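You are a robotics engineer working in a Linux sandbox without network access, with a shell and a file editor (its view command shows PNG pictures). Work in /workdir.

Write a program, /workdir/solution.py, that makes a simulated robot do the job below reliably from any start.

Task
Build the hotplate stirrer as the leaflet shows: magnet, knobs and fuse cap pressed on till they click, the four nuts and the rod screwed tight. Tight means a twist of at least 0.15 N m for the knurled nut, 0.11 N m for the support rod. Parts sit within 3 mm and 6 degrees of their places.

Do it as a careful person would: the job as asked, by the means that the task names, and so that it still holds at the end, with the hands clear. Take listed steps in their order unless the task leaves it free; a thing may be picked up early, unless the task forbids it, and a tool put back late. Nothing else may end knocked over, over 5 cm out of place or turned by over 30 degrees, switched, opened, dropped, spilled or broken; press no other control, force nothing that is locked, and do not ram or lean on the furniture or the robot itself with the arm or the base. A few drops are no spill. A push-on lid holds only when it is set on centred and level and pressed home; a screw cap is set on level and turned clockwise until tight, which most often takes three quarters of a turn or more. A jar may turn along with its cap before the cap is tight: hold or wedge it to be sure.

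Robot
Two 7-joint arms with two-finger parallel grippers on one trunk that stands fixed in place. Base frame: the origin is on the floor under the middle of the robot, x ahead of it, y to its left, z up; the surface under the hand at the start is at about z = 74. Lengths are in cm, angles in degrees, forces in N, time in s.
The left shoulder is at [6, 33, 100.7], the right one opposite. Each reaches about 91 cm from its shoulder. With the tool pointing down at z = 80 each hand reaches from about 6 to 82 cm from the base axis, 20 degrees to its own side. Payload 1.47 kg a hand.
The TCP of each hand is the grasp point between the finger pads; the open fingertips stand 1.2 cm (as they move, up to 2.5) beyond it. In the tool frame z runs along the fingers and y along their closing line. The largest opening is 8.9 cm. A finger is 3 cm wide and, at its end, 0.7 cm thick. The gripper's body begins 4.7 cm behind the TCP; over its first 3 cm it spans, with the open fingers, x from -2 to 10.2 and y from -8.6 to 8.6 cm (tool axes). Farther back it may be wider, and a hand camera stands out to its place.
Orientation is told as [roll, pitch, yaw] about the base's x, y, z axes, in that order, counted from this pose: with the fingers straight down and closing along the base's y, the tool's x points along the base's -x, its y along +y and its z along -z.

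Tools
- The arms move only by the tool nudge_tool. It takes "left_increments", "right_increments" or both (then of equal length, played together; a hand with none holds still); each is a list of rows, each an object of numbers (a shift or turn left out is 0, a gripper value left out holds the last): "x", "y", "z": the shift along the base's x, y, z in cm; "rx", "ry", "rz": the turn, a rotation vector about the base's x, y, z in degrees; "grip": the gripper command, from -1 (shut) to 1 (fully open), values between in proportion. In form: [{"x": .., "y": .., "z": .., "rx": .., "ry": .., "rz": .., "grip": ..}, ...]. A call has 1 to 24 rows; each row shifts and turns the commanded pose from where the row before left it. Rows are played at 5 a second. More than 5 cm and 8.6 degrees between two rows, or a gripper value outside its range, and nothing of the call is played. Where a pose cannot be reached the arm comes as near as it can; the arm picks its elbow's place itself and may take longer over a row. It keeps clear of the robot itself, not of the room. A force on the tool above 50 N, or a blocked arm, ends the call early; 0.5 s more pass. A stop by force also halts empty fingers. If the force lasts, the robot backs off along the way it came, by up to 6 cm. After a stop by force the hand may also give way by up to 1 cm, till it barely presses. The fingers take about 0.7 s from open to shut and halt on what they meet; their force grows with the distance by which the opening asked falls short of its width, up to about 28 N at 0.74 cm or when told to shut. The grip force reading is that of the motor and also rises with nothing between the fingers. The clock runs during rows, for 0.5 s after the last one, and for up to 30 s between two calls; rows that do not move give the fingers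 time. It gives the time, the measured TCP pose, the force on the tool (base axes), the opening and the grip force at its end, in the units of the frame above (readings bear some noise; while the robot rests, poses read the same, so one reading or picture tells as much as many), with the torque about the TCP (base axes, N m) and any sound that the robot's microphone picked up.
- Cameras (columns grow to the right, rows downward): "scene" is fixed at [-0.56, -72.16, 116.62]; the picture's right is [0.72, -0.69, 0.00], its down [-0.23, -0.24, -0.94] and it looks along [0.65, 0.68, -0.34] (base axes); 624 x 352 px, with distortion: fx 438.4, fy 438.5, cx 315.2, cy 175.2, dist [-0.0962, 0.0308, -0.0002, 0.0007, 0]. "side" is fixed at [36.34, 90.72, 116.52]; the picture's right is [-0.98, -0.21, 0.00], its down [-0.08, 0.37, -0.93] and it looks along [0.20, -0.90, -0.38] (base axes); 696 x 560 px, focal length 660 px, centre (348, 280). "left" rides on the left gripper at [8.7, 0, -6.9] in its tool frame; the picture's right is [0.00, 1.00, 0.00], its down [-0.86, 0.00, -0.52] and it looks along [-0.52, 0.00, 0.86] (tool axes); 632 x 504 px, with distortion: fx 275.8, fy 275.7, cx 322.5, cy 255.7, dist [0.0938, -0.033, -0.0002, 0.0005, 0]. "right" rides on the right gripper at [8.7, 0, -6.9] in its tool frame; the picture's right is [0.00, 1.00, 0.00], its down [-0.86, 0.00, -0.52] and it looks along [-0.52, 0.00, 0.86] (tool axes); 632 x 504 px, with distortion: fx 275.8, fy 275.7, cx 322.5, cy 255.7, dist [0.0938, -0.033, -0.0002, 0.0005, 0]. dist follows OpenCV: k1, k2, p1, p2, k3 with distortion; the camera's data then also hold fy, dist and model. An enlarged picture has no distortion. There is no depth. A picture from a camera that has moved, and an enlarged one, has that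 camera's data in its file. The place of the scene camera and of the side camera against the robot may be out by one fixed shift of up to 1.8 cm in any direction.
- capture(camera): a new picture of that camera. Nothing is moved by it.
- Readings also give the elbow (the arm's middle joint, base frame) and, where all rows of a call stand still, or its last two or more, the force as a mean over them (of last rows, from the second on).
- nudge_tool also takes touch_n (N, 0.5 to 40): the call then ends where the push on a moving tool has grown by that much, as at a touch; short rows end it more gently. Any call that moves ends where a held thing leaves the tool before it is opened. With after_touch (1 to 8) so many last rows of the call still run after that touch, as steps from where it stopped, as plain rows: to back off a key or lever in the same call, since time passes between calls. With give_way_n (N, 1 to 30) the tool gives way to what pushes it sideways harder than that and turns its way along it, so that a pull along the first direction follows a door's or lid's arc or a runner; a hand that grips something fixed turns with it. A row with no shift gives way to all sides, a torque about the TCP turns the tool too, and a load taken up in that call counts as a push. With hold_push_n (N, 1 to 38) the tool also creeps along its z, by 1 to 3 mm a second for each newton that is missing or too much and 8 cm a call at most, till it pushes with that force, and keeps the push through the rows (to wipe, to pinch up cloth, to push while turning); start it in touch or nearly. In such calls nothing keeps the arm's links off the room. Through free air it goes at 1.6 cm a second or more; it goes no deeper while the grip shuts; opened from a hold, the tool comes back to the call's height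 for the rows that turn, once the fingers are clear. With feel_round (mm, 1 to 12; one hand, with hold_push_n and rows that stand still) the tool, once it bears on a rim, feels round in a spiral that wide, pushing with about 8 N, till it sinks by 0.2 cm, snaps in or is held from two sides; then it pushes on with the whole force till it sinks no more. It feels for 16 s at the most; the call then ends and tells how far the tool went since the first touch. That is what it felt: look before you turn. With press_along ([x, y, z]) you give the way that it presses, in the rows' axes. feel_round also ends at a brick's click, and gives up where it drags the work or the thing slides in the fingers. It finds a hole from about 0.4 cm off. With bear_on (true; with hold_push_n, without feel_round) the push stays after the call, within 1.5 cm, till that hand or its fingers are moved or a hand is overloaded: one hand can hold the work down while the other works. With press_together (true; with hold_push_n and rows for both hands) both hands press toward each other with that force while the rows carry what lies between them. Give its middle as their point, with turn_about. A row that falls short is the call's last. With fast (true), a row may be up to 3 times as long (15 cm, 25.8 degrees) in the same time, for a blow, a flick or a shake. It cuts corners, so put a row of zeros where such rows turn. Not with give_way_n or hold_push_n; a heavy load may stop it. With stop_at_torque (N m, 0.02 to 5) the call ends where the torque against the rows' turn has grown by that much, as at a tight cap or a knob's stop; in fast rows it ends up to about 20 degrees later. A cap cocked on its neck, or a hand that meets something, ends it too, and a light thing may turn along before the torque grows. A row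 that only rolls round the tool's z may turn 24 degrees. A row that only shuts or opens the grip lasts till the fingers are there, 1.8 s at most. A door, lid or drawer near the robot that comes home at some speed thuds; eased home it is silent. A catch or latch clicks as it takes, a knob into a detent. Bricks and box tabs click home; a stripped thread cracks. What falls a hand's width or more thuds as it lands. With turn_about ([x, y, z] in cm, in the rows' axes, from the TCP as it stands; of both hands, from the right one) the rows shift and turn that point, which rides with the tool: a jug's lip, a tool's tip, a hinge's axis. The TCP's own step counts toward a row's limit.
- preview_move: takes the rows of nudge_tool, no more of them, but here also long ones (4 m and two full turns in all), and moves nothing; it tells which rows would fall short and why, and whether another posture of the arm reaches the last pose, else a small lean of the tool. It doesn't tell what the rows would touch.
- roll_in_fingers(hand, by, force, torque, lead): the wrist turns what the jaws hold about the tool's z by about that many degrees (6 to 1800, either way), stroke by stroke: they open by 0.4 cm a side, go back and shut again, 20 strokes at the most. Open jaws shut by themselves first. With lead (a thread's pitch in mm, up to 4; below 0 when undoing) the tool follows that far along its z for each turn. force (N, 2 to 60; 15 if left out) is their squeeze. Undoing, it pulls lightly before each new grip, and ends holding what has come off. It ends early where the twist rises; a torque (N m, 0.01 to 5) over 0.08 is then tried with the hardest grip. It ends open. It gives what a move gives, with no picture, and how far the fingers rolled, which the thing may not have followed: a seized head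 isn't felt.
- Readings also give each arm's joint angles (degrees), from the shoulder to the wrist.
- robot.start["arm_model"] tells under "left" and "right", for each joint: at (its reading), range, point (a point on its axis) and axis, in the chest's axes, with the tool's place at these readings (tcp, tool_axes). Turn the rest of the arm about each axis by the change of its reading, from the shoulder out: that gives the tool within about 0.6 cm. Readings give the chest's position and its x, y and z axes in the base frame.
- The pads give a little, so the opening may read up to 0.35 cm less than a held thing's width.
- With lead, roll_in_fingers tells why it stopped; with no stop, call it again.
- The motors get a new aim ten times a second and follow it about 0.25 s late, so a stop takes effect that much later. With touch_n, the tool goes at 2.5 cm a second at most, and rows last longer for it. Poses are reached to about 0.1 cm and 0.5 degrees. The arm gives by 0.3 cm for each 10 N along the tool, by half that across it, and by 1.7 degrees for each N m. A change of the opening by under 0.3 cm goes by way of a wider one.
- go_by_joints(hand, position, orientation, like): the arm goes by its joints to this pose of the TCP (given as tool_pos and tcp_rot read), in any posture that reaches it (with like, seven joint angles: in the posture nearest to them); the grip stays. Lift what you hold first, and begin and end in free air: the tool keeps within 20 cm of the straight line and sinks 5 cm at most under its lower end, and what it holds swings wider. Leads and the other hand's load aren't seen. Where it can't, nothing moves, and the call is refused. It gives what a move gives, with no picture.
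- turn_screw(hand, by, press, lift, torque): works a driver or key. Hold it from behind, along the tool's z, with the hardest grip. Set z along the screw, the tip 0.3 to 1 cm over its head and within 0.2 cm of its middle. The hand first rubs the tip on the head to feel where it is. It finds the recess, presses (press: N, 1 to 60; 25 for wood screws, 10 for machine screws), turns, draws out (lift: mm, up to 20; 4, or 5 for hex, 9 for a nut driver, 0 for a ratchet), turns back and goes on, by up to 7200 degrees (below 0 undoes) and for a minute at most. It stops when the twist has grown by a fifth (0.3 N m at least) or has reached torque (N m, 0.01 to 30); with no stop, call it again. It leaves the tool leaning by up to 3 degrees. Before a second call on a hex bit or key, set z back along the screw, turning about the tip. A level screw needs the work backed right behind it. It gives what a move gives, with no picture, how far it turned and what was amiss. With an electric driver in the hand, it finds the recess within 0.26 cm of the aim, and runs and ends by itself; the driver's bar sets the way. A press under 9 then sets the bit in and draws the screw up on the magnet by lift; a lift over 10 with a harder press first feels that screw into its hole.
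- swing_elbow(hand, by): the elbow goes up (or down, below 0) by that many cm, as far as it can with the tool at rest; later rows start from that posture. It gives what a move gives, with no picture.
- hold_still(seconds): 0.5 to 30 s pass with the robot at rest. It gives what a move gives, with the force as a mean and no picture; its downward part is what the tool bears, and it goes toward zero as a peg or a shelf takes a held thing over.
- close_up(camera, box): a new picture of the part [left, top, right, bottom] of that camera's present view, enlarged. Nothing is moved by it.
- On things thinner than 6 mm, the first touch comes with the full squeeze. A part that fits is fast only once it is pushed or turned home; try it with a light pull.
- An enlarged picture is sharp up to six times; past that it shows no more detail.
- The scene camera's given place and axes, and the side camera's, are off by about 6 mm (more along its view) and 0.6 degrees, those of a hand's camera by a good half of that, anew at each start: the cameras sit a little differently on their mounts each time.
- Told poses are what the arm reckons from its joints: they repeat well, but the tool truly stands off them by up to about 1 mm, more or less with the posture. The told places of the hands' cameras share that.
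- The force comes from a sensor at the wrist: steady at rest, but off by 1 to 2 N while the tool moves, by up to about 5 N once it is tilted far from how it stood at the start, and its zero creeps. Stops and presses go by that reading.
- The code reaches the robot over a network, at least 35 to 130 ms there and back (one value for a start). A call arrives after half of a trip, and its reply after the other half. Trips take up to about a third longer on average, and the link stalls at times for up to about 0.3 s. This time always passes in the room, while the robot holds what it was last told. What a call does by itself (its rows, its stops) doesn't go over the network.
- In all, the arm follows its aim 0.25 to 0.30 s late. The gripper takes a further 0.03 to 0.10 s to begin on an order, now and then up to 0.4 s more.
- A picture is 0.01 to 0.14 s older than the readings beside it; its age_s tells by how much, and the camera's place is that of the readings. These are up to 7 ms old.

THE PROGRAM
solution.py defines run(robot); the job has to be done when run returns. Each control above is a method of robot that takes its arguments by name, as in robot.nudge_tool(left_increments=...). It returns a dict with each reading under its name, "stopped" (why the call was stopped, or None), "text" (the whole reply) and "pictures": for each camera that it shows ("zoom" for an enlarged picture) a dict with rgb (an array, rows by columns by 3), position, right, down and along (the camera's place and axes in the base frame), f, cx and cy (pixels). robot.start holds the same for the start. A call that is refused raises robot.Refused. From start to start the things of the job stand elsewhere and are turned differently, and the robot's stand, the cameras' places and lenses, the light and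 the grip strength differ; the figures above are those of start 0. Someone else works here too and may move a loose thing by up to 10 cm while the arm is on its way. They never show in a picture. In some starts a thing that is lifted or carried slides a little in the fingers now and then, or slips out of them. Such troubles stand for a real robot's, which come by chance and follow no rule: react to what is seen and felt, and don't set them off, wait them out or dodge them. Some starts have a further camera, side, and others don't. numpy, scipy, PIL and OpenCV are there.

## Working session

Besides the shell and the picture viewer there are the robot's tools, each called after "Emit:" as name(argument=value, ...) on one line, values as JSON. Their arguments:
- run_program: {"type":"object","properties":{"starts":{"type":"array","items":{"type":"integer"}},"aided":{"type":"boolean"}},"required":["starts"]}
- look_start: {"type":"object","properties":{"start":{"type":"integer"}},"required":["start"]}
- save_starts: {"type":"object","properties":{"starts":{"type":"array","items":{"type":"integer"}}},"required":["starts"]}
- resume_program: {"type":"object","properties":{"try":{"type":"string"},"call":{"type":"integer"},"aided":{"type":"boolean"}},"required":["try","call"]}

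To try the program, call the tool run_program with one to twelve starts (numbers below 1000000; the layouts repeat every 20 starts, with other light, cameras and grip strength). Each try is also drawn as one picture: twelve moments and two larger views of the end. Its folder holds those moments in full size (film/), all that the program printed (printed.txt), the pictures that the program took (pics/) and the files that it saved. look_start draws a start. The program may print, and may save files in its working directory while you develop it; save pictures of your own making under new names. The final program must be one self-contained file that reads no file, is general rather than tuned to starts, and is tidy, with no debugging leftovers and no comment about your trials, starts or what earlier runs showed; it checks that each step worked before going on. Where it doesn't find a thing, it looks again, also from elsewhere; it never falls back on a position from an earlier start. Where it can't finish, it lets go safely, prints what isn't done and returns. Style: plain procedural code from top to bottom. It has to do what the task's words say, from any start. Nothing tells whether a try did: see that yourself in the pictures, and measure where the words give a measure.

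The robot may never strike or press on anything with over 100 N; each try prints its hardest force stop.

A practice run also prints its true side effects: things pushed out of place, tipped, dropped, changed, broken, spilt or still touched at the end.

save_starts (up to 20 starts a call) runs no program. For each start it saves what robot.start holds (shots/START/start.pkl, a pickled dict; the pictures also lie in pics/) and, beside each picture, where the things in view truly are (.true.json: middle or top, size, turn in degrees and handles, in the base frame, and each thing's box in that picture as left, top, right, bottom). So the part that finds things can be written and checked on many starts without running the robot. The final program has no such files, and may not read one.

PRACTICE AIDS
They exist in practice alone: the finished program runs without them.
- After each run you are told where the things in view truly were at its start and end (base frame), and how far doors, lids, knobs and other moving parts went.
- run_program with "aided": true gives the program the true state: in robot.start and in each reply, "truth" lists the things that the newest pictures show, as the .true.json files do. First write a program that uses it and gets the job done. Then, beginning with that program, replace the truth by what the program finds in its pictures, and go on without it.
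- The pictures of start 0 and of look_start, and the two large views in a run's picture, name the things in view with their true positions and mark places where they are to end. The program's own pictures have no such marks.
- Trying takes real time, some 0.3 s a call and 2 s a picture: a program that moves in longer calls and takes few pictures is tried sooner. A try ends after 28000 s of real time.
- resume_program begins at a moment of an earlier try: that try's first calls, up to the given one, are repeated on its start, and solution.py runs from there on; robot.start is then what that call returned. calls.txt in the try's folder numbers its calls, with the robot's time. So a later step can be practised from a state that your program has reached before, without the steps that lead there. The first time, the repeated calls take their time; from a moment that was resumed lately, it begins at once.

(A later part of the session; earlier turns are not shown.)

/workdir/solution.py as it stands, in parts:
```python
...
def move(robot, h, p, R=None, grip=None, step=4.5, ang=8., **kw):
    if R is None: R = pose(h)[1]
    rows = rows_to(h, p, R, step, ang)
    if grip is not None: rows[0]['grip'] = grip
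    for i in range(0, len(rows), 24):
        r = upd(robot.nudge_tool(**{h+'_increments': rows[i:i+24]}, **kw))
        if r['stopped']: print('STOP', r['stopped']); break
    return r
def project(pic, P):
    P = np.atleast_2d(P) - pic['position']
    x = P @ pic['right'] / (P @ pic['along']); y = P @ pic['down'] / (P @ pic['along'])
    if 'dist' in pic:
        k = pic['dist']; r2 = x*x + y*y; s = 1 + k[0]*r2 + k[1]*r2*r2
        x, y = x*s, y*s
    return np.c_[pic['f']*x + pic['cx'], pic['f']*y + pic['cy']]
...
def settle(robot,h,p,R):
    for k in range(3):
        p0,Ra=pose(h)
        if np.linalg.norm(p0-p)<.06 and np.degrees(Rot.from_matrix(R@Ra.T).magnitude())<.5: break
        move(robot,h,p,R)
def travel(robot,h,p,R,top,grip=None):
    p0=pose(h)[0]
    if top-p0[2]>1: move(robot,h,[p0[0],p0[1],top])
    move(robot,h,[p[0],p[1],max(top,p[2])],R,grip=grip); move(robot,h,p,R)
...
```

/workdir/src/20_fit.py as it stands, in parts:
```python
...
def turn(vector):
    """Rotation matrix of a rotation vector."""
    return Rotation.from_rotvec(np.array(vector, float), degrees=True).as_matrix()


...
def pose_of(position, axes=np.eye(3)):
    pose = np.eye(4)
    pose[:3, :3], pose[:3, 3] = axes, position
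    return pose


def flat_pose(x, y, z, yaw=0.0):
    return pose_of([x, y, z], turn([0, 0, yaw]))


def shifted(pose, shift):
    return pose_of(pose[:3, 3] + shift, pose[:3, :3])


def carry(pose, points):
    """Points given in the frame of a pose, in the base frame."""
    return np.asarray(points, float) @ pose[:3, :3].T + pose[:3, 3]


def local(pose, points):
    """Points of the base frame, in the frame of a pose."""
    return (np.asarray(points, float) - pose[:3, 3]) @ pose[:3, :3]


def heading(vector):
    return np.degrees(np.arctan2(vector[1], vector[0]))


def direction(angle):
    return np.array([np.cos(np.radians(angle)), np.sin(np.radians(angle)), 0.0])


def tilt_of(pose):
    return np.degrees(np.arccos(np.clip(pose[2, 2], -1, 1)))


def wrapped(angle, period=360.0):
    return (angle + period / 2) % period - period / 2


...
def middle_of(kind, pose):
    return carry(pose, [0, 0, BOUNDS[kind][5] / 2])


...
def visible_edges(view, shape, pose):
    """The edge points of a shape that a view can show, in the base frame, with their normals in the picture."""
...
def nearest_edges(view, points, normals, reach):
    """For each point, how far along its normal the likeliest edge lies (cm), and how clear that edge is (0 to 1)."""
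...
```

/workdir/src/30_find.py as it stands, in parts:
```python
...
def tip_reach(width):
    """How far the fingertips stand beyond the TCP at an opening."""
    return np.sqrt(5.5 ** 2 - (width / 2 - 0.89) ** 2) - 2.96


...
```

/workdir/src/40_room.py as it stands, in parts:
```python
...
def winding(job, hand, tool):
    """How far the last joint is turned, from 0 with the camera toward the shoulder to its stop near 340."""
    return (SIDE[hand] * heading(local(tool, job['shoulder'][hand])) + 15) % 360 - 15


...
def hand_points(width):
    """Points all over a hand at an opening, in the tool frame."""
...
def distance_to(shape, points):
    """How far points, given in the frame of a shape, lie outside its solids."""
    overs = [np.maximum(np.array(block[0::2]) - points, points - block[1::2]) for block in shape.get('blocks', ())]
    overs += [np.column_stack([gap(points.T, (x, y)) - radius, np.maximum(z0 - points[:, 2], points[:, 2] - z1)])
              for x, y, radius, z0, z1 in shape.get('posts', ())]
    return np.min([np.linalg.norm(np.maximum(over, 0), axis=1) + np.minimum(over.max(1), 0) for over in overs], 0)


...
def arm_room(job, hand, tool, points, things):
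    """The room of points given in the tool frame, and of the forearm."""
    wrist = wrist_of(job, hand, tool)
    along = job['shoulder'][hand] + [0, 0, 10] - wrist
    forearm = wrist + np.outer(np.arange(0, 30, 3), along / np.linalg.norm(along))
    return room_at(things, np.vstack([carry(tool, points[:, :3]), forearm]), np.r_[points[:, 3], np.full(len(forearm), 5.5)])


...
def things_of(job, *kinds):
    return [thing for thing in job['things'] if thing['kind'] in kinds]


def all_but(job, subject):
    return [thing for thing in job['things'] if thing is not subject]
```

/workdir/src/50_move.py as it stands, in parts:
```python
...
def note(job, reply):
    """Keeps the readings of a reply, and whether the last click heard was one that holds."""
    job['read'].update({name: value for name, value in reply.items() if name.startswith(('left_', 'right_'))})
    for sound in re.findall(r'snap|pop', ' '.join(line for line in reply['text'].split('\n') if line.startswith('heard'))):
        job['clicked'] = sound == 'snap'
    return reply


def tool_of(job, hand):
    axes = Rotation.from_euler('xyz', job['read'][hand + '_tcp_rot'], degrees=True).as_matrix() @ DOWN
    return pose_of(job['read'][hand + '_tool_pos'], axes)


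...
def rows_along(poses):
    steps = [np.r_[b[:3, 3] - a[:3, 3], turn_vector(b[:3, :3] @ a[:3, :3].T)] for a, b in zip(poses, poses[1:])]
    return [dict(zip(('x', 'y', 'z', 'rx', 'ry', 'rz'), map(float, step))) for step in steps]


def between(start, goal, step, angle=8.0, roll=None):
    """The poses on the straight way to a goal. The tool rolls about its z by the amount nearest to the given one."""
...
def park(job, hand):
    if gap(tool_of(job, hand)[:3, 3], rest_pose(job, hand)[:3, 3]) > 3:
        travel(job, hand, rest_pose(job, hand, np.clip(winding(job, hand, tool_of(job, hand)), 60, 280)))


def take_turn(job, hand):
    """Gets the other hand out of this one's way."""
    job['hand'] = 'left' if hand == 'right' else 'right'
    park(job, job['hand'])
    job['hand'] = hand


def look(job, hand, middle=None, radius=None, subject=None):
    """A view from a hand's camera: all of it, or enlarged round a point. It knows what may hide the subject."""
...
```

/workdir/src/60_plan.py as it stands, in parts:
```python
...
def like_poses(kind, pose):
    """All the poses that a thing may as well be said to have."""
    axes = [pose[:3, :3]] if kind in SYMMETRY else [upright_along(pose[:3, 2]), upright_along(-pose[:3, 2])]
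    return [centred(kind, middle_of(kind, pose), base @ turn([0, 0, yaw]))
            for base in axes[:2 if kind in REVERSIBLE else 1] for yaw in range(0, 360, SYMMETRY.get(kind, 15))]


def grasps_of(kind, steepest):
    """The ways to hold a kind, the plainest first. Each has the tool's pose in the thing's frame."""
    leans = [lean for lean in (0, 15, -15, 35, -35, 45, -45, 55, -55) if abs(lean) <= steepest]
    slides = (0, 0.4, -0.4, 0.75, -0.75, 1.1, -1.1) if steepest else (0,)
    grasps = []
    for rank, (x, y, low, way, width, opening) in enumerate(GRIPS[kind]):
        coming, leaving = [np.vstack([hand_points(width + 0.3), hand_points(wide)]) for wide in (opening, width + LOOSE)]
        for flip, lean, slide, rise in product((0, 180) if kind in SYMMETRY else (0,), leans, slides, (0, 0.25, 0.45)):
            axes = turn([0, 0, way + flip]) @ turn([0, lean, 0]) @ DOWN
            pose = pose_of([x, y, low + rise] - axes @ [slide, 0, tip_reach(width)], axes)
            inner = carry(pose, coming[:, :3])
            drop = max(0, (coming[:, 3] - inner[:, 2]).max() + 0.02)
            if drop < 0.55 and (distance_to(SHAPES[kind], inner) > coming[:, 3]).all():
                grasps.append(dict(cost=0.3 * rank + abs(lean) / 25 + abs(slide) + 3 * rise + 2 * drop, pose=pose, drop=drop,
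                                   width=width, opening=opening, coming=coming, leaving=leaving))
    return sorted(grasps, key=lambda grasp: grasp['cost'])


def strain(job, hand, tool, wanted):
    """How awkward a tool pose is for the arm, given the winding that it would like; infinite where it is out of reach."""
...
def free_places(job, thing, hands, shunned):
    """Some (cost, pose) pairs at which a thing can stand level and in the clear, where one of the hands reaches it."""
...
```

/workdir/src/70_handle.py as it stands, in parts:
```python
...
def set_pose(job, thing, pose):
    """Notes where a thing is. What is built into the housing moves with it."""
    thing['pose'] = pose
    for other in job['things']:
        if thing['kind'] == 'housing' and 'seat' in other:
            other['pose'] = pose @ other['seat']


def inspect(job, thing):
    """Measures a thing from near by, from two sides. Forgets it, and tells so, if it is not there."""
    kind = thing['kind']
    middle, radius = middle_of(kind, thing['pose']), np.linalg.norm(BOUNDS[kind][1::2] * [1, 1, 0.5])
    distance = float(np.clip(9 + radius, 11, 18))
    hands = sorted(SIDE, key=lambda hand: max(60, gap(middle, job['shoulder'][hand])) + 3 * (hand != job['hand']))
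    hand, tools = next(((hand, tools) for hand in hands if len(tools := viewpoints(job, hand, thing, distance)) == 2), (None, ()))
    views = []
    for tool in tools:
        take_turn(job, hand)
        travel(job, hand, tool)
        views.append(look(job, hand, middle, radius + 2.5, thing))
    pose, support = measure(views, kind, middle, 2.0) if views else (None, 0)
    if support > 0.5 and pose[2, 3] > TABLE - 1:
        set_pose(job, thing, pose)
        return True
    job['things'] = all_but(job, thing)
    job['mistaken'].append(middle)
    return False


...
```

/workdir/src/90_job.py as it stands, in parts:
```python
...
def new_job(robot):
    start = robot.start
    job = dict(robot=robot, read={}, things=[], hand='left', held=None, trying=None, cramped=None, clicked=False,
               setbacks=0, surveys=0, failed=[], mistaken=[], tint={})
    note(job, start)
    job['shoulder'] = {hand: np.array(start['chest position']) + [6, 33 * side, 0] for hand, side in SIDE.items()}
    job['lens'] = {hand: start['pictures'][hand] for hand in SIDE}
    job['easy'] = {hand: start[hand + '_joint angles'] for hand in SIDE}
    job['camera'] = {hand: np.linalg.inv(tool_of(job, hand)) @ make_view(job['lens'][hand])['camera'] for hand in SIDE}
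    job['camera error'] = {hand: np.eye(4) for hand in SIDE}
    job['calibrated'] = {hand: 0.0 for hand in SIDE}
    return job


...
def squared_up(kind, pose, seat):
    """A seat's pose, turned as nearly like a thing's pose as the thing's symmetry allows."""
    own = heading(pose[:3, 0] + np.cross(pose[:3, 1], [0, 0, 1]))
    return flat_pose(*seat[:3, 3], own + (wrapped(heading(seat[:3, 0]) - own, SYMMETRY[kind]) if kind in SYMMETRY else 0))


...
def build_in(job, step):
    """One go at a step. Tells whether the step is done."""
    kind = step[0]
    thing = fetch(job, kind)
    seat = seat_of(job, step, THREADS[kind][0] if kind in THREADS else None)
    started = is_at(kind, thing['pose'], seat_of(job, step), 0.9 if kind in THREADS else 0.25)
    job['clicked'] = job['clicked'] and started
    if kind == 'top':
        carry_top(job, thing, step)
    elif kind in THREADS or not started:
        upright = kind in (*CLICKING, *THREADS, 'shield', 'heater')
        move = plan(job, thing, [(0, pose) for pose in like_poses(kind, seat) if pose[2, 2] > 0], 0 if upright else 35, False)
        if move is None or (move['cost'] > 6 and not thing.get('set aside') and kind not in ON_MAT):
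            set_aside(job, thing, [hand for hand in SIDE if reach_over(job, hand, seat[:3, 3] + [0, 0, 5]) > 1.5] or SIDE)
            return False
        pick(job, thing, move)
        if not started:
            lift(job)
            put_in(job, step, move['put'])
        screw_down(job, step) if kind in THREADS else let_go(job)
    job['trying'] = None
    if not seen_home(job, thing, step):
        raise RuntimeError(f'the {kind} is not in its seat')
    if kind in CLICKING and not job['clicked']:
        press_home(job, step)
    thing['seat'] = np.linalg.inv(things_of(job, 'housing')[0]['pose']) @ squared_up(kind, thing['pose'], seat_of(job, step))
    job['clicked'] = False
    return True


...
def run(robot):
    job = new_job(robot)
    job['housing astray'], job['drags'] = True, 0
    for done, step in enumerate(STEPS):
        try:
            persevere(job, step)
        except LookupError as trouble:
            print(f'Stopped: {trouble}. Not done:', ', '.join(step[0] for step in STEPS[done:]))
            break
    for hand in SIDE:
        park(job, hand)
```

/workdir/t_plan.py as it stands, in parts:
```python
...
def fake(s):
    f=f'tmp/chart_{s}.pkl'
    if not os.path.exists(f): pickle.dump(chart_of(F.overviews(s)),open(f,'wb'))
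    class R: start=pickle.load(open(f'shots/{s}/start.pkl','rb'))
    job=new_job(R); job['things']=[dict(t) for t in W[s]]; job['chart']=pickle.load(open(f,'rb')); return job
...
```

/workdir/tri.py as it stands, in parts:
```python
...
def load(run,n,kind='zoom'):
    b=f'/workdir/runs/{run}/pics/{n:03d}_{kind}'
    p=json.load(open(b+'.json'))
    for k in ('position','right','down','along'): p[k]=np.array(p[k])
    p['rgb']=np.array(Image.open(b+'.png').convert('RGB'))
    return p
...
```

```bash
cd /workdir; python3 - <<'EOF'
s=open('/workdir/src/60_plan.py').read()
s=s.replace("(distance_to(SHAPES[kind], inner) > coming[:, 3]).all()","distance_to(SHAPES[kind], inner).min() > 0.07")
open('/workdir/src/60_plan.py','w').write(s)
s=open('/workdir/src/90_job.py').read()
s=s.replace('''        if move is None or (move['cost'] > 6 and not thing.get('set aside') and kind not in ON_MAT):
''','''        if move is None and kind in ON_MAT:
            raise RuntimeError(f'no hand can bring the {kind} to its seat')
        if move is None or (move['cost'] > 6 and not thing.get('set aside') and kind not in ON_MAT):
''')
s=s.replace("        carry_top(job, thing, step)\n","        carry_top(job, thing, seat)\n")
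open('/workdir/src/90_job.py','w').write(s)
EOF
cat > src/80_top.py <<'EOF'


# ---------------------------------------------------------------- the top plate, which is carried between both hands

SQUEEZE = 14


def side_hold(job, hand, stations, things):
    """The tool's pose, in the plate's frame, at which the shut fingers bear on the hand's side of it all along its way."""
    side, tip, points = SIDE[hand], tip_reach(0), hand_points(0)
    corners = np.array([[x, y, tip] for x in (-1.5, 1.5) for y in (-0.7, 0.7)])
    away = heading(-local(stations[0], job['shoulder'][hand]))
    options = []
    for lean, outward, yaw in product((0, 15, 28, 40), (0, 12), range(0, 360, 15)):
        axes = turn([-side * outward, 0, 0]) @ turn(-lean * direction(away + 90)) @ turn([0, 0, yaw]) @ DOWN
        tips = corners @ axes.T
        touching = tips[side * tips[:, 1] < (side * tips[:, 1]).min() + 0.05]
        hold = pose_of([0, side * 6.8, 1.4] - touching.mean(0), axes)
        cost = lean / 25 + 0.2 * (outward == 0) - 0.5 * np.ptp(touching[:, 0]) * (np.ptp(touching[:, 2]) < 0.1)
        cost += max(strain(job, hand, station @ hold, 20) for station in (stations[0], stations[1], stations[-1]))
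        inner = carry(hold, points[:, :3])
        if distance_to(SHAPES['top'], inner).min() > -0.1 and (side * inner[:, 1] - points[:, 3]).min() > 0.5:
            options.append((cost, hold))
    for cost, hold in sorted(options, key=first):
        ends = [stations[0] @ shifted(hold, [0, side * 0.9, 0]), stations[-1] @ shifted(hold, [0, side * 0.9, 0])]
        if cost < 9 and all(arm_room(job, hand, tool, points, things).min() > 0.25 for tool in ends + [s @ hold for s in stations]):
            return hold
    raise RuntimeError(f'the {hand} hand has no room at the top plate')


def play_both(job, rows, **options):
    """Plays rows for each hand together. Tells whether they were stopped."""
    for done in range(0, len(rows['left']), 24):
        parts = {hand + '_increments': rows[hand][done:done + 24] for hand in SIDE}
        if note(job, job['robot'].nudge_tool(**parts, **options))['stopped']:
            return True
    return False


def shift_both(job, plate, outward, up, count, **options):
    """Moves both hands apart, across the plate, and up."""
    steps = {hand: (side * outward * plate[:3, 1] + [0, 0, up]) / count for hand, side in SIDE.items()}
    return play_both(job, {hand: [dict(zip('xyz', map(float, steps[hand])))] * count for hand in SIDE}, **options)


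def between_hands(job):
    """A frame that goes with both hands: midway between them, with its y toward the left one."""
    left, right = [carry(tool_of(job, hand), [0, 0, tip_reach(0)]) for hand in SIDE]
    return flat_pose(*(left + right) / 2, heading(left - right) - 90)


def carry_between(job, plate, hold, poses, **options):
    """Moves the plate through some poses while the hands press on it."""
    start = between_hands(job) @ hold
    rows = rows_along([shifted(pose, pose[:3, 2] * 1.4) for pose in [start] + poses])
    middle = carry(start, [0, 0, 1.4]) - tool_of(job, 'right')[:3, 3]
    stopped = play_both(job, dict(left=rows, right=rows), hold_push_n=SQUEEZE, press_together=True, turn_about=middle.tolist(), **options)
    plate['pose'] = between_hands(job) @ hold
    return stopped


def carry_top(job, plate, seat):
    """Takes the top plate between the shut fingers of both hands, and lowers it over the heater."""
    start = min(like_poses('top', plate['pose']), key=lambda pose: abs(heading(pose[:3, 0])))
    seat = squared_up('top', start, seat)
    hover, others = shifted(seat, [0, 0, 3.0]), all_but(job, plate)
    raised = flat_pose(start[0, 3], start[1, 3], hover[2, 3] + 0.5, heading(start[:3, 0]))
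    aside = np.array([0, -2.0, 0.5]) * (gap(start[:3, 3], seat[:3, 3]) > 4)
    way = [start, raised, shifted(hover, aside + [start[0, 3] - seat[0, 3], 0, 0]), shifted(hover, aside), hover]
    stations = [start] + [pose for a, b in zip(way, way[1:]) for pose in between(a, b, 2.0)]
    holds = {hand: side_hold(job, hand, [start, raised] + stations + [seat], others) for hand in SIDE}
    take_turn(job, 'left')
    for hand, side in SIDE.items():
        job['hand'], ready = hand, start @ shifted(holds[hand], [0, side * 0.9, 3.0])
        travel(job, hand, ready, 0)
        settle(job, hand, ready)
    if shift_both(job, start, 0, -3.0, 10, touch_n=4):
        shift_both(job, start, 0, 5, 5)
        raise RuntimeError('the fingers met something at the top plate')
    shift_both(job, start, -0.85, 0, 4)
    hold = np.linalg.inv(between_hands(job)) @ start
    carry_between(job, plate, hold, [start] * 4)
    hold = np.linalg.inv(between_hands(job)) @ start
    carry_between(job, plate, hold, between(start, shifted(start, [0, 0, 1]), 0.25) + stations[1:])
    housing = things_of(job, 'housing')[0]
    views = [look(job, hand, subject=plate) for hand in SIDE]
    pose, support = fit(views, SHAPES['top'], plate['pose'], [0.5, 0.3, 0.3, 2, 4, 2], 0.5)
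    if support > 0.4:
        plate['pose'], hold = pose, np.linalg.inv(between_hands(job)) @ pose
        for view in views:
            view['hidden_by'] = [(SHAPES['top'], pose)] + [solid for solid in view['hidden_by'] if solid[0] is not SHAPES['housing']]
        seen = fit(views, SHAPES['housing'], housing['pose'], [0.2, 0.2, 0.03, 0.05, 0.05, 1], 0.25)[0]
        seat = seen @ np.linalg.inv(housing['pose']) @ seat
        set_pose(job, housing, seen)
        for x, y in [(0, 0)] + [0.25 * direction(way)[:2] for way in (0, 180, 90, 270, 45, 225, 135, 315)]:
            above = shifted(seat, [x, y, 1.3])
            carry_between(job, plate, hold, between(plate['pose'], shifted(above, [0, 0, max(0, plate['pose'][2, 3] - above[2, 3])]), 0.3) + [above])
            carry_between(job, plate, hold, between(above, shifted(above, [0, 0, -1.5]), 0.12), touch_n=4)
            if plate['pose'][2, 3] < seat[2, 3] + 0.35:
                break
    shift_both(job, seat, 0.9, 0, 3)
    shift_both(job, seat, 0, 7, 4)
    park(job, 'right')
    job['hand'] = 'left'
EOF
cat > dev_shim.py <<'EOF'


# ======== development shim (not part of the final program)
import time as _time, pickle as _pickle, os as _os, sys as _sys
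np.set_printoptions(precision=2, suppress=True, linewidth=220)
_T0 = _time.time(); _D = dict(calls=0, t=0.0, n=0, log=open('trace.txt', 'w'), truth={})
_NAME = {'housing':'hotplate housing','top':'white top plate','board':'circuit board','panel':'control panel','motor':'stirrer motor','magnet':'ring magnet','red knob':'red knob','blue knob':'blue knob','cap':'fuse cap','spacer':'ceramic spacer','shield':'heat shield','heater':'heater plate','fuse':'fuse'}
def _log(*a):
    print('[%d %.0f %.0f]' % (_D['calls'], _D['t'], _time.time() - _T0), *a, file=_D['log'], flush=True)
class _Robot:
    def __init__(self, robot): self.r = robot; self.start = robot.start; self.Refused = robot.Refused
    def __getattr__(self, name):
        def call(**kw):
            try: reply = getattr(self.r, name)(**kw)
            except self.r.Refused as e:
                _log('REFUSED', name, e); raise
            _D['calls'] += 1; _D['t'] = reply.get('time_s', _D['t'])
            if 'truth' in reply: _D['truth'] = reply['truth']
            extra = [l[:170] for l in reply['text'].split('\n') if not l.startswith(('left', 'right', 'time', 'chest', 'stopped', 'stops so'))]
            if name != 'close_up':
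                hs = [h for h in ('left', 'right') if h + '_increments' in kw or kw.get('hand') == h]
                n = len(kw.get(hs[0] + '_increments', [])) if hs else 0
                opts = {k: (np.round(v, 1).tolist() if isinstance(v, list) else v) for k, v in kw.items() if not k.endswith('increments') and k not in ('press_along', 'like')}
                _log('   .', name[:5], n, opts or '', *['%s %s %s F%s T%s w%.2f/%.0f q%s' % (h[0], reply[h + '_tool_pos'], reply[h + '_tcp_rot'], reply.get(h + '_mean force', reply[h + '_ft_force']), reply[h + '_torque'], reply[h + '_width'], reply[h + '_finger_force'], [round(q) for q in reply[h + '_joint angles']]) for h in hs], (reply['stopped'] or '')[:90], extra or '')
            return reply
        return call
def _pp(kind, pose):
    return '%s yaw %.1f tilt %.1f' % (middle_of(kind, pose), heading(pose[:3, 0]), tilt_of(pose))
def _kind(shape): return next((k for k, s in SHAPES.items() if s is shape), None)
def _draw(view, shape, pose):
    im = (255 * (view['rgb'] / 255.) ** .7).astype(np.uint8)
    P, N, _ = visible_edges(view, shape, pose)
    if len(P) >= 3:
        off, cl = nearest_edges(view, P, N, shape['rough']); px, sc = project(view, P)
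        for p, o, c, s in zip(px, off, cl, sc):
            cv2.circle(im, tuple(int(v) for v in np.round(p * 8)), 11, (0, 255, 0) if c > .5 and abs(o) < 1.3 * max(shape['rough'], .8 / s) else (255, 0, 255), -1, cv2.LINE_AA, 3)
    return cv2.resize(im, (474, 378), interpolation=cv2.INTER_AREA)
def _report(tag, views, kind, guess, pose, support, extra=None):
    _D['n'] += 1
    tr = [t for t in _D['truth'] if t['name'] == _NAME.get(kind)]
    tr = min(tr, key=lambda t: gap(t['centre'], middle_of(kind, pose))) if tr else None
    _log(tag, '#%d' % _D['n'], kind, _pp(kind, pose), 'support %.2f' % support, 'moved', middle_of(kind, pose) - guess, ('TRUE %s %.0f T%.0f' % (tr['centre'], wrapped(tr['yaw'] + 90), tr['tilt'])) if tr else '')
    _os.makedirs('fits', exist_ok=True)
    cv2.imwrite('fits/%03d_%s_%s.jpg' % (_D['n'], tag, kind.replace(' ', '')), np.hstack([_draw(v, SHAPES[kind], pose) for v in views])[..., ::-1])
    slim = [dict({k: v[k] for k in ('camera', 'f', 'centre', 'hidden_by', 'tool')}, png=cv2.imencode('.jpg', v['rgb'], [cv2.IMWRITE_JPEG_QUALITY, 96])[1]) for v in views]
    _pickle.dump(dict(tag=tag, kind=kind, views=slim, guess=guess, pose=pose, support=support, truth=tr, extra=extra), open('fits/%03d.pkl' % _D['n'], 'wb'))
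_fit, _measure = fit, measure
def fit(views, shape, guess, slack, reach=0.3, axes=np.eye(3)):
    pose, support = _fit(views, shape, guess, slack, reach, axes); who = _sys._getframe(1).f_code.co_name
    if who in ('check_hold', 'track_housing', 'seen_home', 'carry_top'):
        _report(who, views, _kind(shape), middle_of(_kind(shape), guess), pose, support, (guess, slack, reach, axes))
    return pose, support
def measure(views, kind, middle, span, ways=None):
    pose, support = _measure(views, kind, middle, span, ways)
    if _sys._getframe(1).f_code.co_name == 'inspect': _report('inspect', views, kind, middle, pose, support)
    return pose, support
def _wrap(name, after=None):
    inner = globals()[name]
    def outer(job, *a, **k):
        t0 = _time.process_time()
        if not after: _log(name, *[x['kind'] if isinstance(x, dict) and 'kind' in x else x for x in a if isinstance(x, (str, tuple)) or (isinstance(x, dict) and 'kind' in x)])
        try: out = inner(job, *a, **k)
        except Exception as e:
            if name in ('build_in', 'set_housing', 'recover'): _log('TROUBLE in', name, repr(e))
            raise
        if after: _log(name, after(job, out, *a), 'cpu %.1f' % (_time.process_time() - t0))
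        return out
    globals()[name] = outer
for _n in ('pick', 'lift', 'put_in', 'set_down', 'let_go', 'screw_down', 'press_home', 'recover', 'build_in', 'set_housing', 'carry_top', 'change_posture', 'set_aside'): _wrap(_n)
_wrap('plan', lambda job, m, *a: m and '%s cost %.1f lean %.0f drop %.2f take %s w%.0f put %s w%.0f' % (m['hand'], m['cost'], 180 - tilt_of(m['grasp']['pose']), m['grasp']['drop'], m['take'][:3, 3], winding(job, m['hand'], m['take']), m['put'][:3, 3], winding(job, m['hand'], m['put'])))
_wrap('survey', lambda job, out: ' '.join('%s(%.0f,%.0f)' % (t['kind'], *t['pose'][:2, 3]) for t in job['things'] if 'seat' not in t) + ' calibrated %s' % job['calibrated'])
_wrap('housing_place', lambda job, out: out[:2, 3] - things_of(job, 'housing')[0]['pose'][:2, 3])
_wrap('free_windings', lambda job, out, *a: out)
_wrap('side_hold', lambda job, out, *a: '%s %s z%s x%s' % (a[0], out[:3, 3], out[:3, 2], out[:3, 0]))
_persevere, _new_job, _run = persevere, new_job, run
def persevere(job, step):
    _pickle.dump({k: v for k, v in job.items() if k != 'robot'}, open('job_%03d_%s.pkl' % (_D['calls'], step[0].replace(' ', '')), 'wb'))
    _persevere(job, step)
    _log('DONE', step[0])
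def new_job(robot):
    if not RESUME: return _new_job(robot)
    job = _pickle.load(open(RESUME, 'rb')); job['robot'] = robot; note(job, robot.start); return job
def run(robot):
    global STEPS
    STEPS = pick_steps(robot, STEPS)
    try: _run(_Robot(robot))
    finally: print('robot time %.0f, real %.0f, cpu %.0f, calls %d' % (_D['t'], _time.time() - _T0, _time.process_time(), _D['calls']))
EOF
python3 - <<'EOF'
s=open('/workdir/src/90_job.py').read()
s=s.replace("""setbacks=0, surveys=0, failed=[], mistaken=[], tint={})
""","""setbacks=0, surveys=0, drags=0, failed=[], mistaken=[], tint={})
    job['housing astray'] = True
""").replace("    job['housing astray'], job['drags'] = True, 0\n","")
open('/workdir/src/90_job.py','w').write(s)
EOF
cat > mk.sh <<'EOF'
#!/bin/bash
# usage: mk.sh 'python expr of steps' [resume.pkl]   (dev build)   |   mk.sh final
cd /workdir
if [ "$1" = final ]; then cat src/*.py > solution.py; else
{ cat src/*.py dev_shim.py; echo "RESUME = '$2'"; echo "def pick_steps(robot, S):"; echo "    return $1"; } > solution.py; fi
python3 -m py_compile solution.py && python3 -m pyflakes solution.py 2>/dev/null; wc -l solution.py
EOF
chmod +x mk.sh; (python3 t_plan.py 0 1 2 4 7 8 > tmp/a.txt 2>&1 &  python3 t_plan.py 10 11 13 14 15 16 > tmp/b.txt 2>&1; wait); cat tmp/a.txt tmp/b.txt
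```

```text
start 0 housing [56.  2.] -> [-2.   1.5] [] 1.2s drag l0.3
fuse:l0.4 boar:r0.8 moto:r0.5 cap:l0.5 pane:r0.8 magn:r0.5 red :l0.3 blue:r0.8 shie:l0.3 spac:l0.0 spac:l0.0 spac:l0.4 spac:r0.5 heat:l0.3 nut:l0.0(325, 10) nut:r1.2(10, 325) nut:r1.3(136, 325) nut:r1.4(10, 325) top: rod:l1.1(325, 10) 
start 1 housing [63.  8.] -> [-12.   -1.5] ['blue knob', 'nut'] 1.3s aside l1.1 [41.5 18.5 74. ] aside r1.0 [61.  -9.5 74.6] drag l0.3
fuse:l0.1 boar:r0.9 moto:r1.7/L15 cap:l0.1 pane:r0.8 magn:NONE>NONE>NONE>NONE> red :l0.3 blue:l1.1 shie:l0.3 spac:r0.6 spac:l0.1 spac:r0.4 spac:r1.5/L15 heat:l0.3 nut:r1.6(10, 325) nut:r1.2(10, 325) nut:r0.4(10, 325) nut:r1.2(10, 325) top: rod:l0.9(325, 10) 
start 2 housing [58.6  1.5] -> [-5.   1.5] [] 1.0s drag l0.3
fuse:l0.3 boar:r0.8 moto:r5.1/L35[7s] cap:MISSING pane:r0.8 magn:NONE>r2.9>r0.4 red :r0.7 blue:NONE>r3.4/L15>r0.8 shie:l0.3 spac:l0.0 spac:l0.0 spac:r0.5 spac:r0.5 heat:l0.3 nut:r1.6(10, 325) nut:r1.3(10, 325) nut:r1.2(163, 325) nut:r2.0(10, 325) top: rod:l1.1(325, 10) 
start 4 housing [45.9 -3.1] -> [0. 0.] [] 1.1s drag l0.3
fuse:l0.0 boar:r0.8 moto:r0.5 cap:l0.0 pane:r1.4 magn:r1.2 red :l0.3 blue:l0.3 shie:l0.3 spac:l0.8/L15 spac:r1.4 spac:r0.5 spac:r0.5 heat:l0.3 nut:l0.8(325, 10) nut:r2.4(10, 325) nut:l1.1(298, 10) nut:r1.3(10, 325) top: rod:l0.9(325, 10) 
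start 7 housing [67.3 -7.4] -> [-12.   -3.5] ['nut', 'cap', 'spacer'] 1.3s aside r2.2 [ 64.5 -24.5  74.6] aside l0.7 [ 46.  -22.5  74. ] aside r0.8 [ 56.5 -25.   74.6] drag l0.7
fuse:r1.3/L15 boar:r1.4 moto:r1.9/L15 cap:r0.7 pane:MISSING magn:r0.5 red :r0.5 blue:r0.5 shie:l0.3 spac:r0.7 spac:r0.5 spac:r1.7/L15 spac:r4.1/L35[3s] heat:l0.3 nut:r1.3(10, 325) nut:r1.2(10, 325) nut:r0.6(10, 325) nut:r1.6(10, 325) top: rod:r2.6(10, 325) 
start 8 housing [57.9  2.6] -> [-2.  1.] [] 0.3s drag l0.3
fuse:l1.1/L15 boar:r0.8 moto:r0.5 cap:l1.1 pane:r5.0/L35 magn:NONE>r2.6>r0.5 red :NONE>r4.4/L35>r0.7 blue:r0.8 shie:l0.3 spac:l0.0 spac:r0.5 spac:r1.7/L15 spac:MISSING heat:l0.3 nut:NONE>r2.6>l0.1(289, 10)[2s] nut:r1.2(10, 325) nut:r1.2(10, 145) nut:r1.5(10, 325) top: rod:l1.5(325, 10) 
start 10 housing [54.7 -8.1] -> [-8.   1.5] ['red knob', 'spacer'] 0.8s aside l0.6 [43.5 15.5 74.6] aside l0.2 [43.   6.5 74.6] drag l0.4
fuse:l0.3 boar:r0.8 moto:l0.3 cap:l0.3 pane:r3.6/L15 magn:r0.5 red :l0.3 blue:r0.7 shie:l0.3 spac:l0.1 spac:r0.5 spac:r0.5 spac:r0.5 heat:l0.3 nut:l0.1(307, 10) nut:r1.2(10, 325) nut:r1.2(10, 145) nut:r1.3(10, 325) top: rod:l0.9(325, 10) 
start 11 housing [53.3  8. ] -> [0. 0.] [] 1.0s drag l0.3
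fuse:l0.1 boar:r0.9 moto:l0.1 cap:l0.1 pane:r0.7 magn:r2.5 red :l0.3 blue:l0.3 shie:l0.3 spac:l0.1 spac:l0.0 spac:r0.4 spac:r0.4 heat:l0.3 nut:NONE>r1.5>l0.1(325, 10) nut:r1.2(10, 325) nut:l0.8(307, 10) nut:r1.2(10, 325) top: rod:l1.0(325, 10) 
start 13 housing [62.1 -2.4] -> [-6. -1.] [] 0.7s drag r0.9
fuse:l0.1 boar:r1.3 moto:r6.1/L35>l3.8/L35>l0.2[10s] cap:NONE>l2.7/L15>l2.6[7s] pane:r2.4 magn:r0.6 red :r0.9 blue:r1.1 shie:l0.4 spac:r0.5 spac:r0.7 spac:r2.0/L15 spac:MISSING heat:l0.4 nut:r1.2(10, 325) nut:r1.2(10, 325) nut:r1.2(10, 325) nut:r1.2(154, 325) top: rod:l0.9(325, 10) 
start 14 housing [53.5 -2.7] -> [-3.  1.] [] 0.9s drag l0.3
fuse:l0.4 boar:r0.8 moto:r0.6 cap:l0.5 pane:r1.6 magn:r0.5 red :r0.8 blue:r0.7 shie:l0.3 spac:r0.5 spac:l0.0 spac:r0.5 spac:l1.3/L15 heat:l0.3 nut:r1.2(10, 325) nut:l0.8(325, 10) nut:r1.2(163, 325) nut:r1.2(10, 325) top: rod:l0.9(325, 10) 
start 15 housing [61.9  2.8] -> [-9.  0.] ['magnet', 'cap', 'spacer'] 1.2s aside l0.6 [ 50.5 -15.   74.6] aside l0.7 [46.5 16.5 74.6] aside l0.8 [41. 14. 74.] drag l0.3
fuse:l0.1 boar:l1.3 moto:r0.5 cap:l0.1 pane:r4.8/L15 magn:l0.0 red :l0.3 blue:r0.8 shie:l0.3 spac:l0.3 spac:l0.0 spac:r0.5 spac:r1.0 heat:l0.3 nut:r1.5(10, 325) nut:r1.2(10, 325) nut:r1.2(181, 325) nut:r2.4(10, 325) top: rod:l0.9(325, 10) 
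start 16 housing [60.4  3.5] -> [-7.  -0.5] ['nut'] 1.0s aside l0.3 [ 47.5 -13.5  74.6] drag l0.3
fuse:l0.2 boar:r1.2 moto:r5.0/L35[5s] cap:l0.2 pane:r0.8 magn:r0.5 red :r0.8 blue:NONE>r6.0/L35>r0.7[3s] shie:l0.3 spac:r0.6 spac:l0.0 spac:r0.5 spac:l5.0/L35 heat:l0.3 nut:l0.0(307, 10) nut:NONE>r2.8>r0.5(10, 325)[4s] nut:r1.2(181, 325) nut:r1.9(10, 325) top: rod:l0.9(325, 10) 
```

```bash
cd /workdir; python3 - <<'EOF'
from t_plan import *
job=fake(1); t=things_of(job,'magnet')[0]; print(t['pose'].round(2), tilt_of(t['pose']))
print([(x['kind'],x['pose'][:3,3].round(1)) for x in job['things'] if gap(x['pose'][:3,3],t['pose'][:3,3])<25])
print(len(free_places(job,t,['right'],[])))
for g in grasps_of('magnet',55):
    if abs(180-tilt_of(g['pose'])-35)>1: continue
    r=[]
    for p in like_poses('magnet',t['pose']):
        tool=p@g['pose']; c=strain(job,'right',tool,100)
        if np.isfinite(c): r.append(round(arm_room(job,'right',tool,g['coming'],all_but(job,t)).min(),2))
    print(round(g['cost'],1),round(g['drop'],2),r)
EOF
```

```text
[[  1.     0.     0.    88.58]
 [ -0.     1.    -0.   -30.94]
 [ -0.     0.     1.    73.39]
 [  0.     0.     0.     1.  ]] 0.00020660616629196278
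[('tray', array([ 87.4, -48.1,  74. ])), ('panel', array([ 70.2, -29.5,  75.3])), ('magnet', array([ 88.6, -30.9,  73.4])), ('spacer', array([ 71.8, -15.2,  74.8])), ('spacer', array([ 76.6, -18.5,  74.8]))]
72
2.8 0.14 [np.float64(-0.73), np.float64(-0.73), np.float64(-0.73), np.float64(-0.73)]
2.8 0.14 [np.float64(-0.73), np.float64(-0.73), np.float64(-0.73)]
2.8 0.34 [np.float64(-0.93), np.float64(-0.93), np.float64(-0.93), np.float64(-0.93)]
2.8 0.34 [np.float64(-0.93), np.float64(-0.93), np.float64(-0.93)]
2.9 0.54 [np.float64(-1.13), np.float64(-1.13), np.float64(-1.13), np.float64(-1.13)]
2.9 0.54 [np.float64(-1.13), np.float64(-1.13), np.float64(-1.13)]
3.1 0.09 [np.float64(-0.68), np.float64(-0.68), np.float64(-0.68), np.float64(-0.68)]
3.1 0.09 [np.float64(-0.68), np.float64(-0.68), np.float64(-0.68)]
3.1 0.29 [np.float64(-0.88), np.float64(-0.88), np.float64(-0.88), np.float64(-0.88)]
3.1 0.29 [np.float64(-0.88), np.float64(-0.88), np.float64(-0.88)]
3.2 0.52 [np.float64(-1.11), np.float64(-1.11), np.float64(-1.11), np.float64(-1.11)]
3.2 0.52 [np.float64(-1.11), np.float64(-1.11), np.float64(-1.11)]
3.2 0 [np.float64(-0.48), np.float64(-0.48), np.float64(-0.48), np.float64(-0.48)]
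3.2 0 [np.float64(-0.48), np.float64(-0.48), np.float64(-0.48)]
3.3 0.09 [np.float64(-0.68), np.float64(-0.68), np.float64(-0.68), np.float64(-0.68)]
3.3 0.09 [np.float64(-0.68), np.float64(-0.68), np.float64(-0.68)]
3.4 0.32 [np.float64(-0.91), np.float64(-0.91), np.float64(-0.91), np.float64(-0.91)]
3.4 0.32 [np.float64(-0.91), np.float64(-0.91), np.float64(-0.91)]
3.5 0 [np.float64(-0.48), np.float64(-0.48), np.float64(-0.48), np.float64(-0.48)]
3.5 0 [np.float64(-0.48), np.float64(-0.48), np.float64(-0.48)]
3.9 0 [np.float64(-0.28), np.float64(-0.28), np.float64(-0.28), np.float64(-0.28)]
3.9 0 [np.float64(-0.28), np.float64(-0.28), np.float64(-0.28)]
```

```bash
cd /workdir; python3 - <<'EOF'
s=open('/workdir/src/70_handle.py').read()
s=s.replace('''    if support > 0.5 and pose[2, 3] > TABLE - 1:
        set_pose(job, thing, pose)
''','''    if support > 0.5 and pose[2, 3] > TABLE - 1:
        for level in (TABLE, TABLE + MAT):
            if tilt_of(pose) < 0.5 and abs(pose[2, 3] - level) < 0.29:
                pose = fit(views, SHAPES[kind], shifted(pose, [0, 0, level - pose[2, 3]]), [0.3, 0.3, 0.001, 0.01, 0.01, 2], 0.2)[0]
        set_pose(job, thing, pose)
''')
open('/workdir/src/70_handle.py','w').write(s)
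EOF
./mk.sh "S[:1]"
```

```text
1668 solution.py
```

Emit:
run_program(starts=[100], aided=true)

```text
start 100: the program ran to its end; ended at 119 s after 56 calls; force stops 0; side effects: none; picture: runs/016_start100/film.png
truly, at the start (base frame, cm): hotplate housing middle [56.0, 2.0, 78.7], turned -90.0 degrees; stirrer motor middle [70.4, -19.1, 76.6], turned -58.0 degrees; circuit board middle [58.4, -34.6, 77.3], turned -92.0 degrees; control panel middle [68.8, -33.1, 76.1], turned -86.0 degrees; fuse middle [50.0, 26.1, 76.2], turned -93.0 degrees; heat shield middle [46.2, 39.3, 76.7], turned -93.0 degrees; ceramic spacer middle [38.1, 8.0, 75.0], turned 150.0 degrees; ceramic spacer middle [51.7, -41.8, 75.6], turned 55.0 degrees; ceramic spacer middle [44.2, -24.6, 75.6], turned 11.0 degrees; ceramic spacer middle [43.4, -19.2, 75.6], turned 102.0 degrees; heater plate middle [63.2, 38.3, 76.9], turned -93.0 degrees; white top plate middle [62.2, 21.4, 77.4], turned -93.0 degrees; ring magnet middle [59.1, -19.9, 75.1], turned 150.0 degrees; red knob middle [36.9, -6.5, 74.9], turned 82.0 degrees; blue knob middle [40.2, -29.3, 75.5], turned 4.0 degrees; fuse cap middle [49.8, 29.8, 75.6], turned 34.0 degrees
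truly, at the end (base frame, cm): hotplate housing middle [54.4, 2.4, 78.7], turned -91.0 degrees; stirrer motor middle [70.4, -19.1, 76.6], turned -58.0 degrees; circuit board middle [58.4, -34.6, 77.3], turned -92.0 degrees; control panel middle [68.8, -33.1, 76.1], turned -86.0 degrees; fuse middle [65.7, -2.9, 81.4], turned -120.0 degrees; heat shield middle [46.2, 39.3, 76.7], turned -93.0 degrees; ceramic spacer middle [38.1, 8.0, 75.0], turned 150.0 degrees; ceramic spacer middle [51.7, -41.8, 75.6], turned 55.0 degrees; ceramic spacer middle [44.2, -24.6, 75.6], turned 11.0 degrees; ceramic spacer middle [43.4, -19.2, 75.6], turned 102.0 degrees; heater plate middle [63.2, 38.3, 76.9], turned -93.0 degrees; white top plate middle [62.2, 21.4, 77.4], turned -93.0 degrees; ring magnet middle [59.1, -19.9, 75.1], turned 150.0 degrees; red knob middle [36.9, -6.5, 74.9], turned 82.0 degrees; blue knob middle [40.2, -29.3, 75.5], turned 4.0 degrees; fuse cap middle [49.8, 29.8, 75.6], turned 34.0 degrees
robot time 119, real 191, cpu 30, calls 56
```

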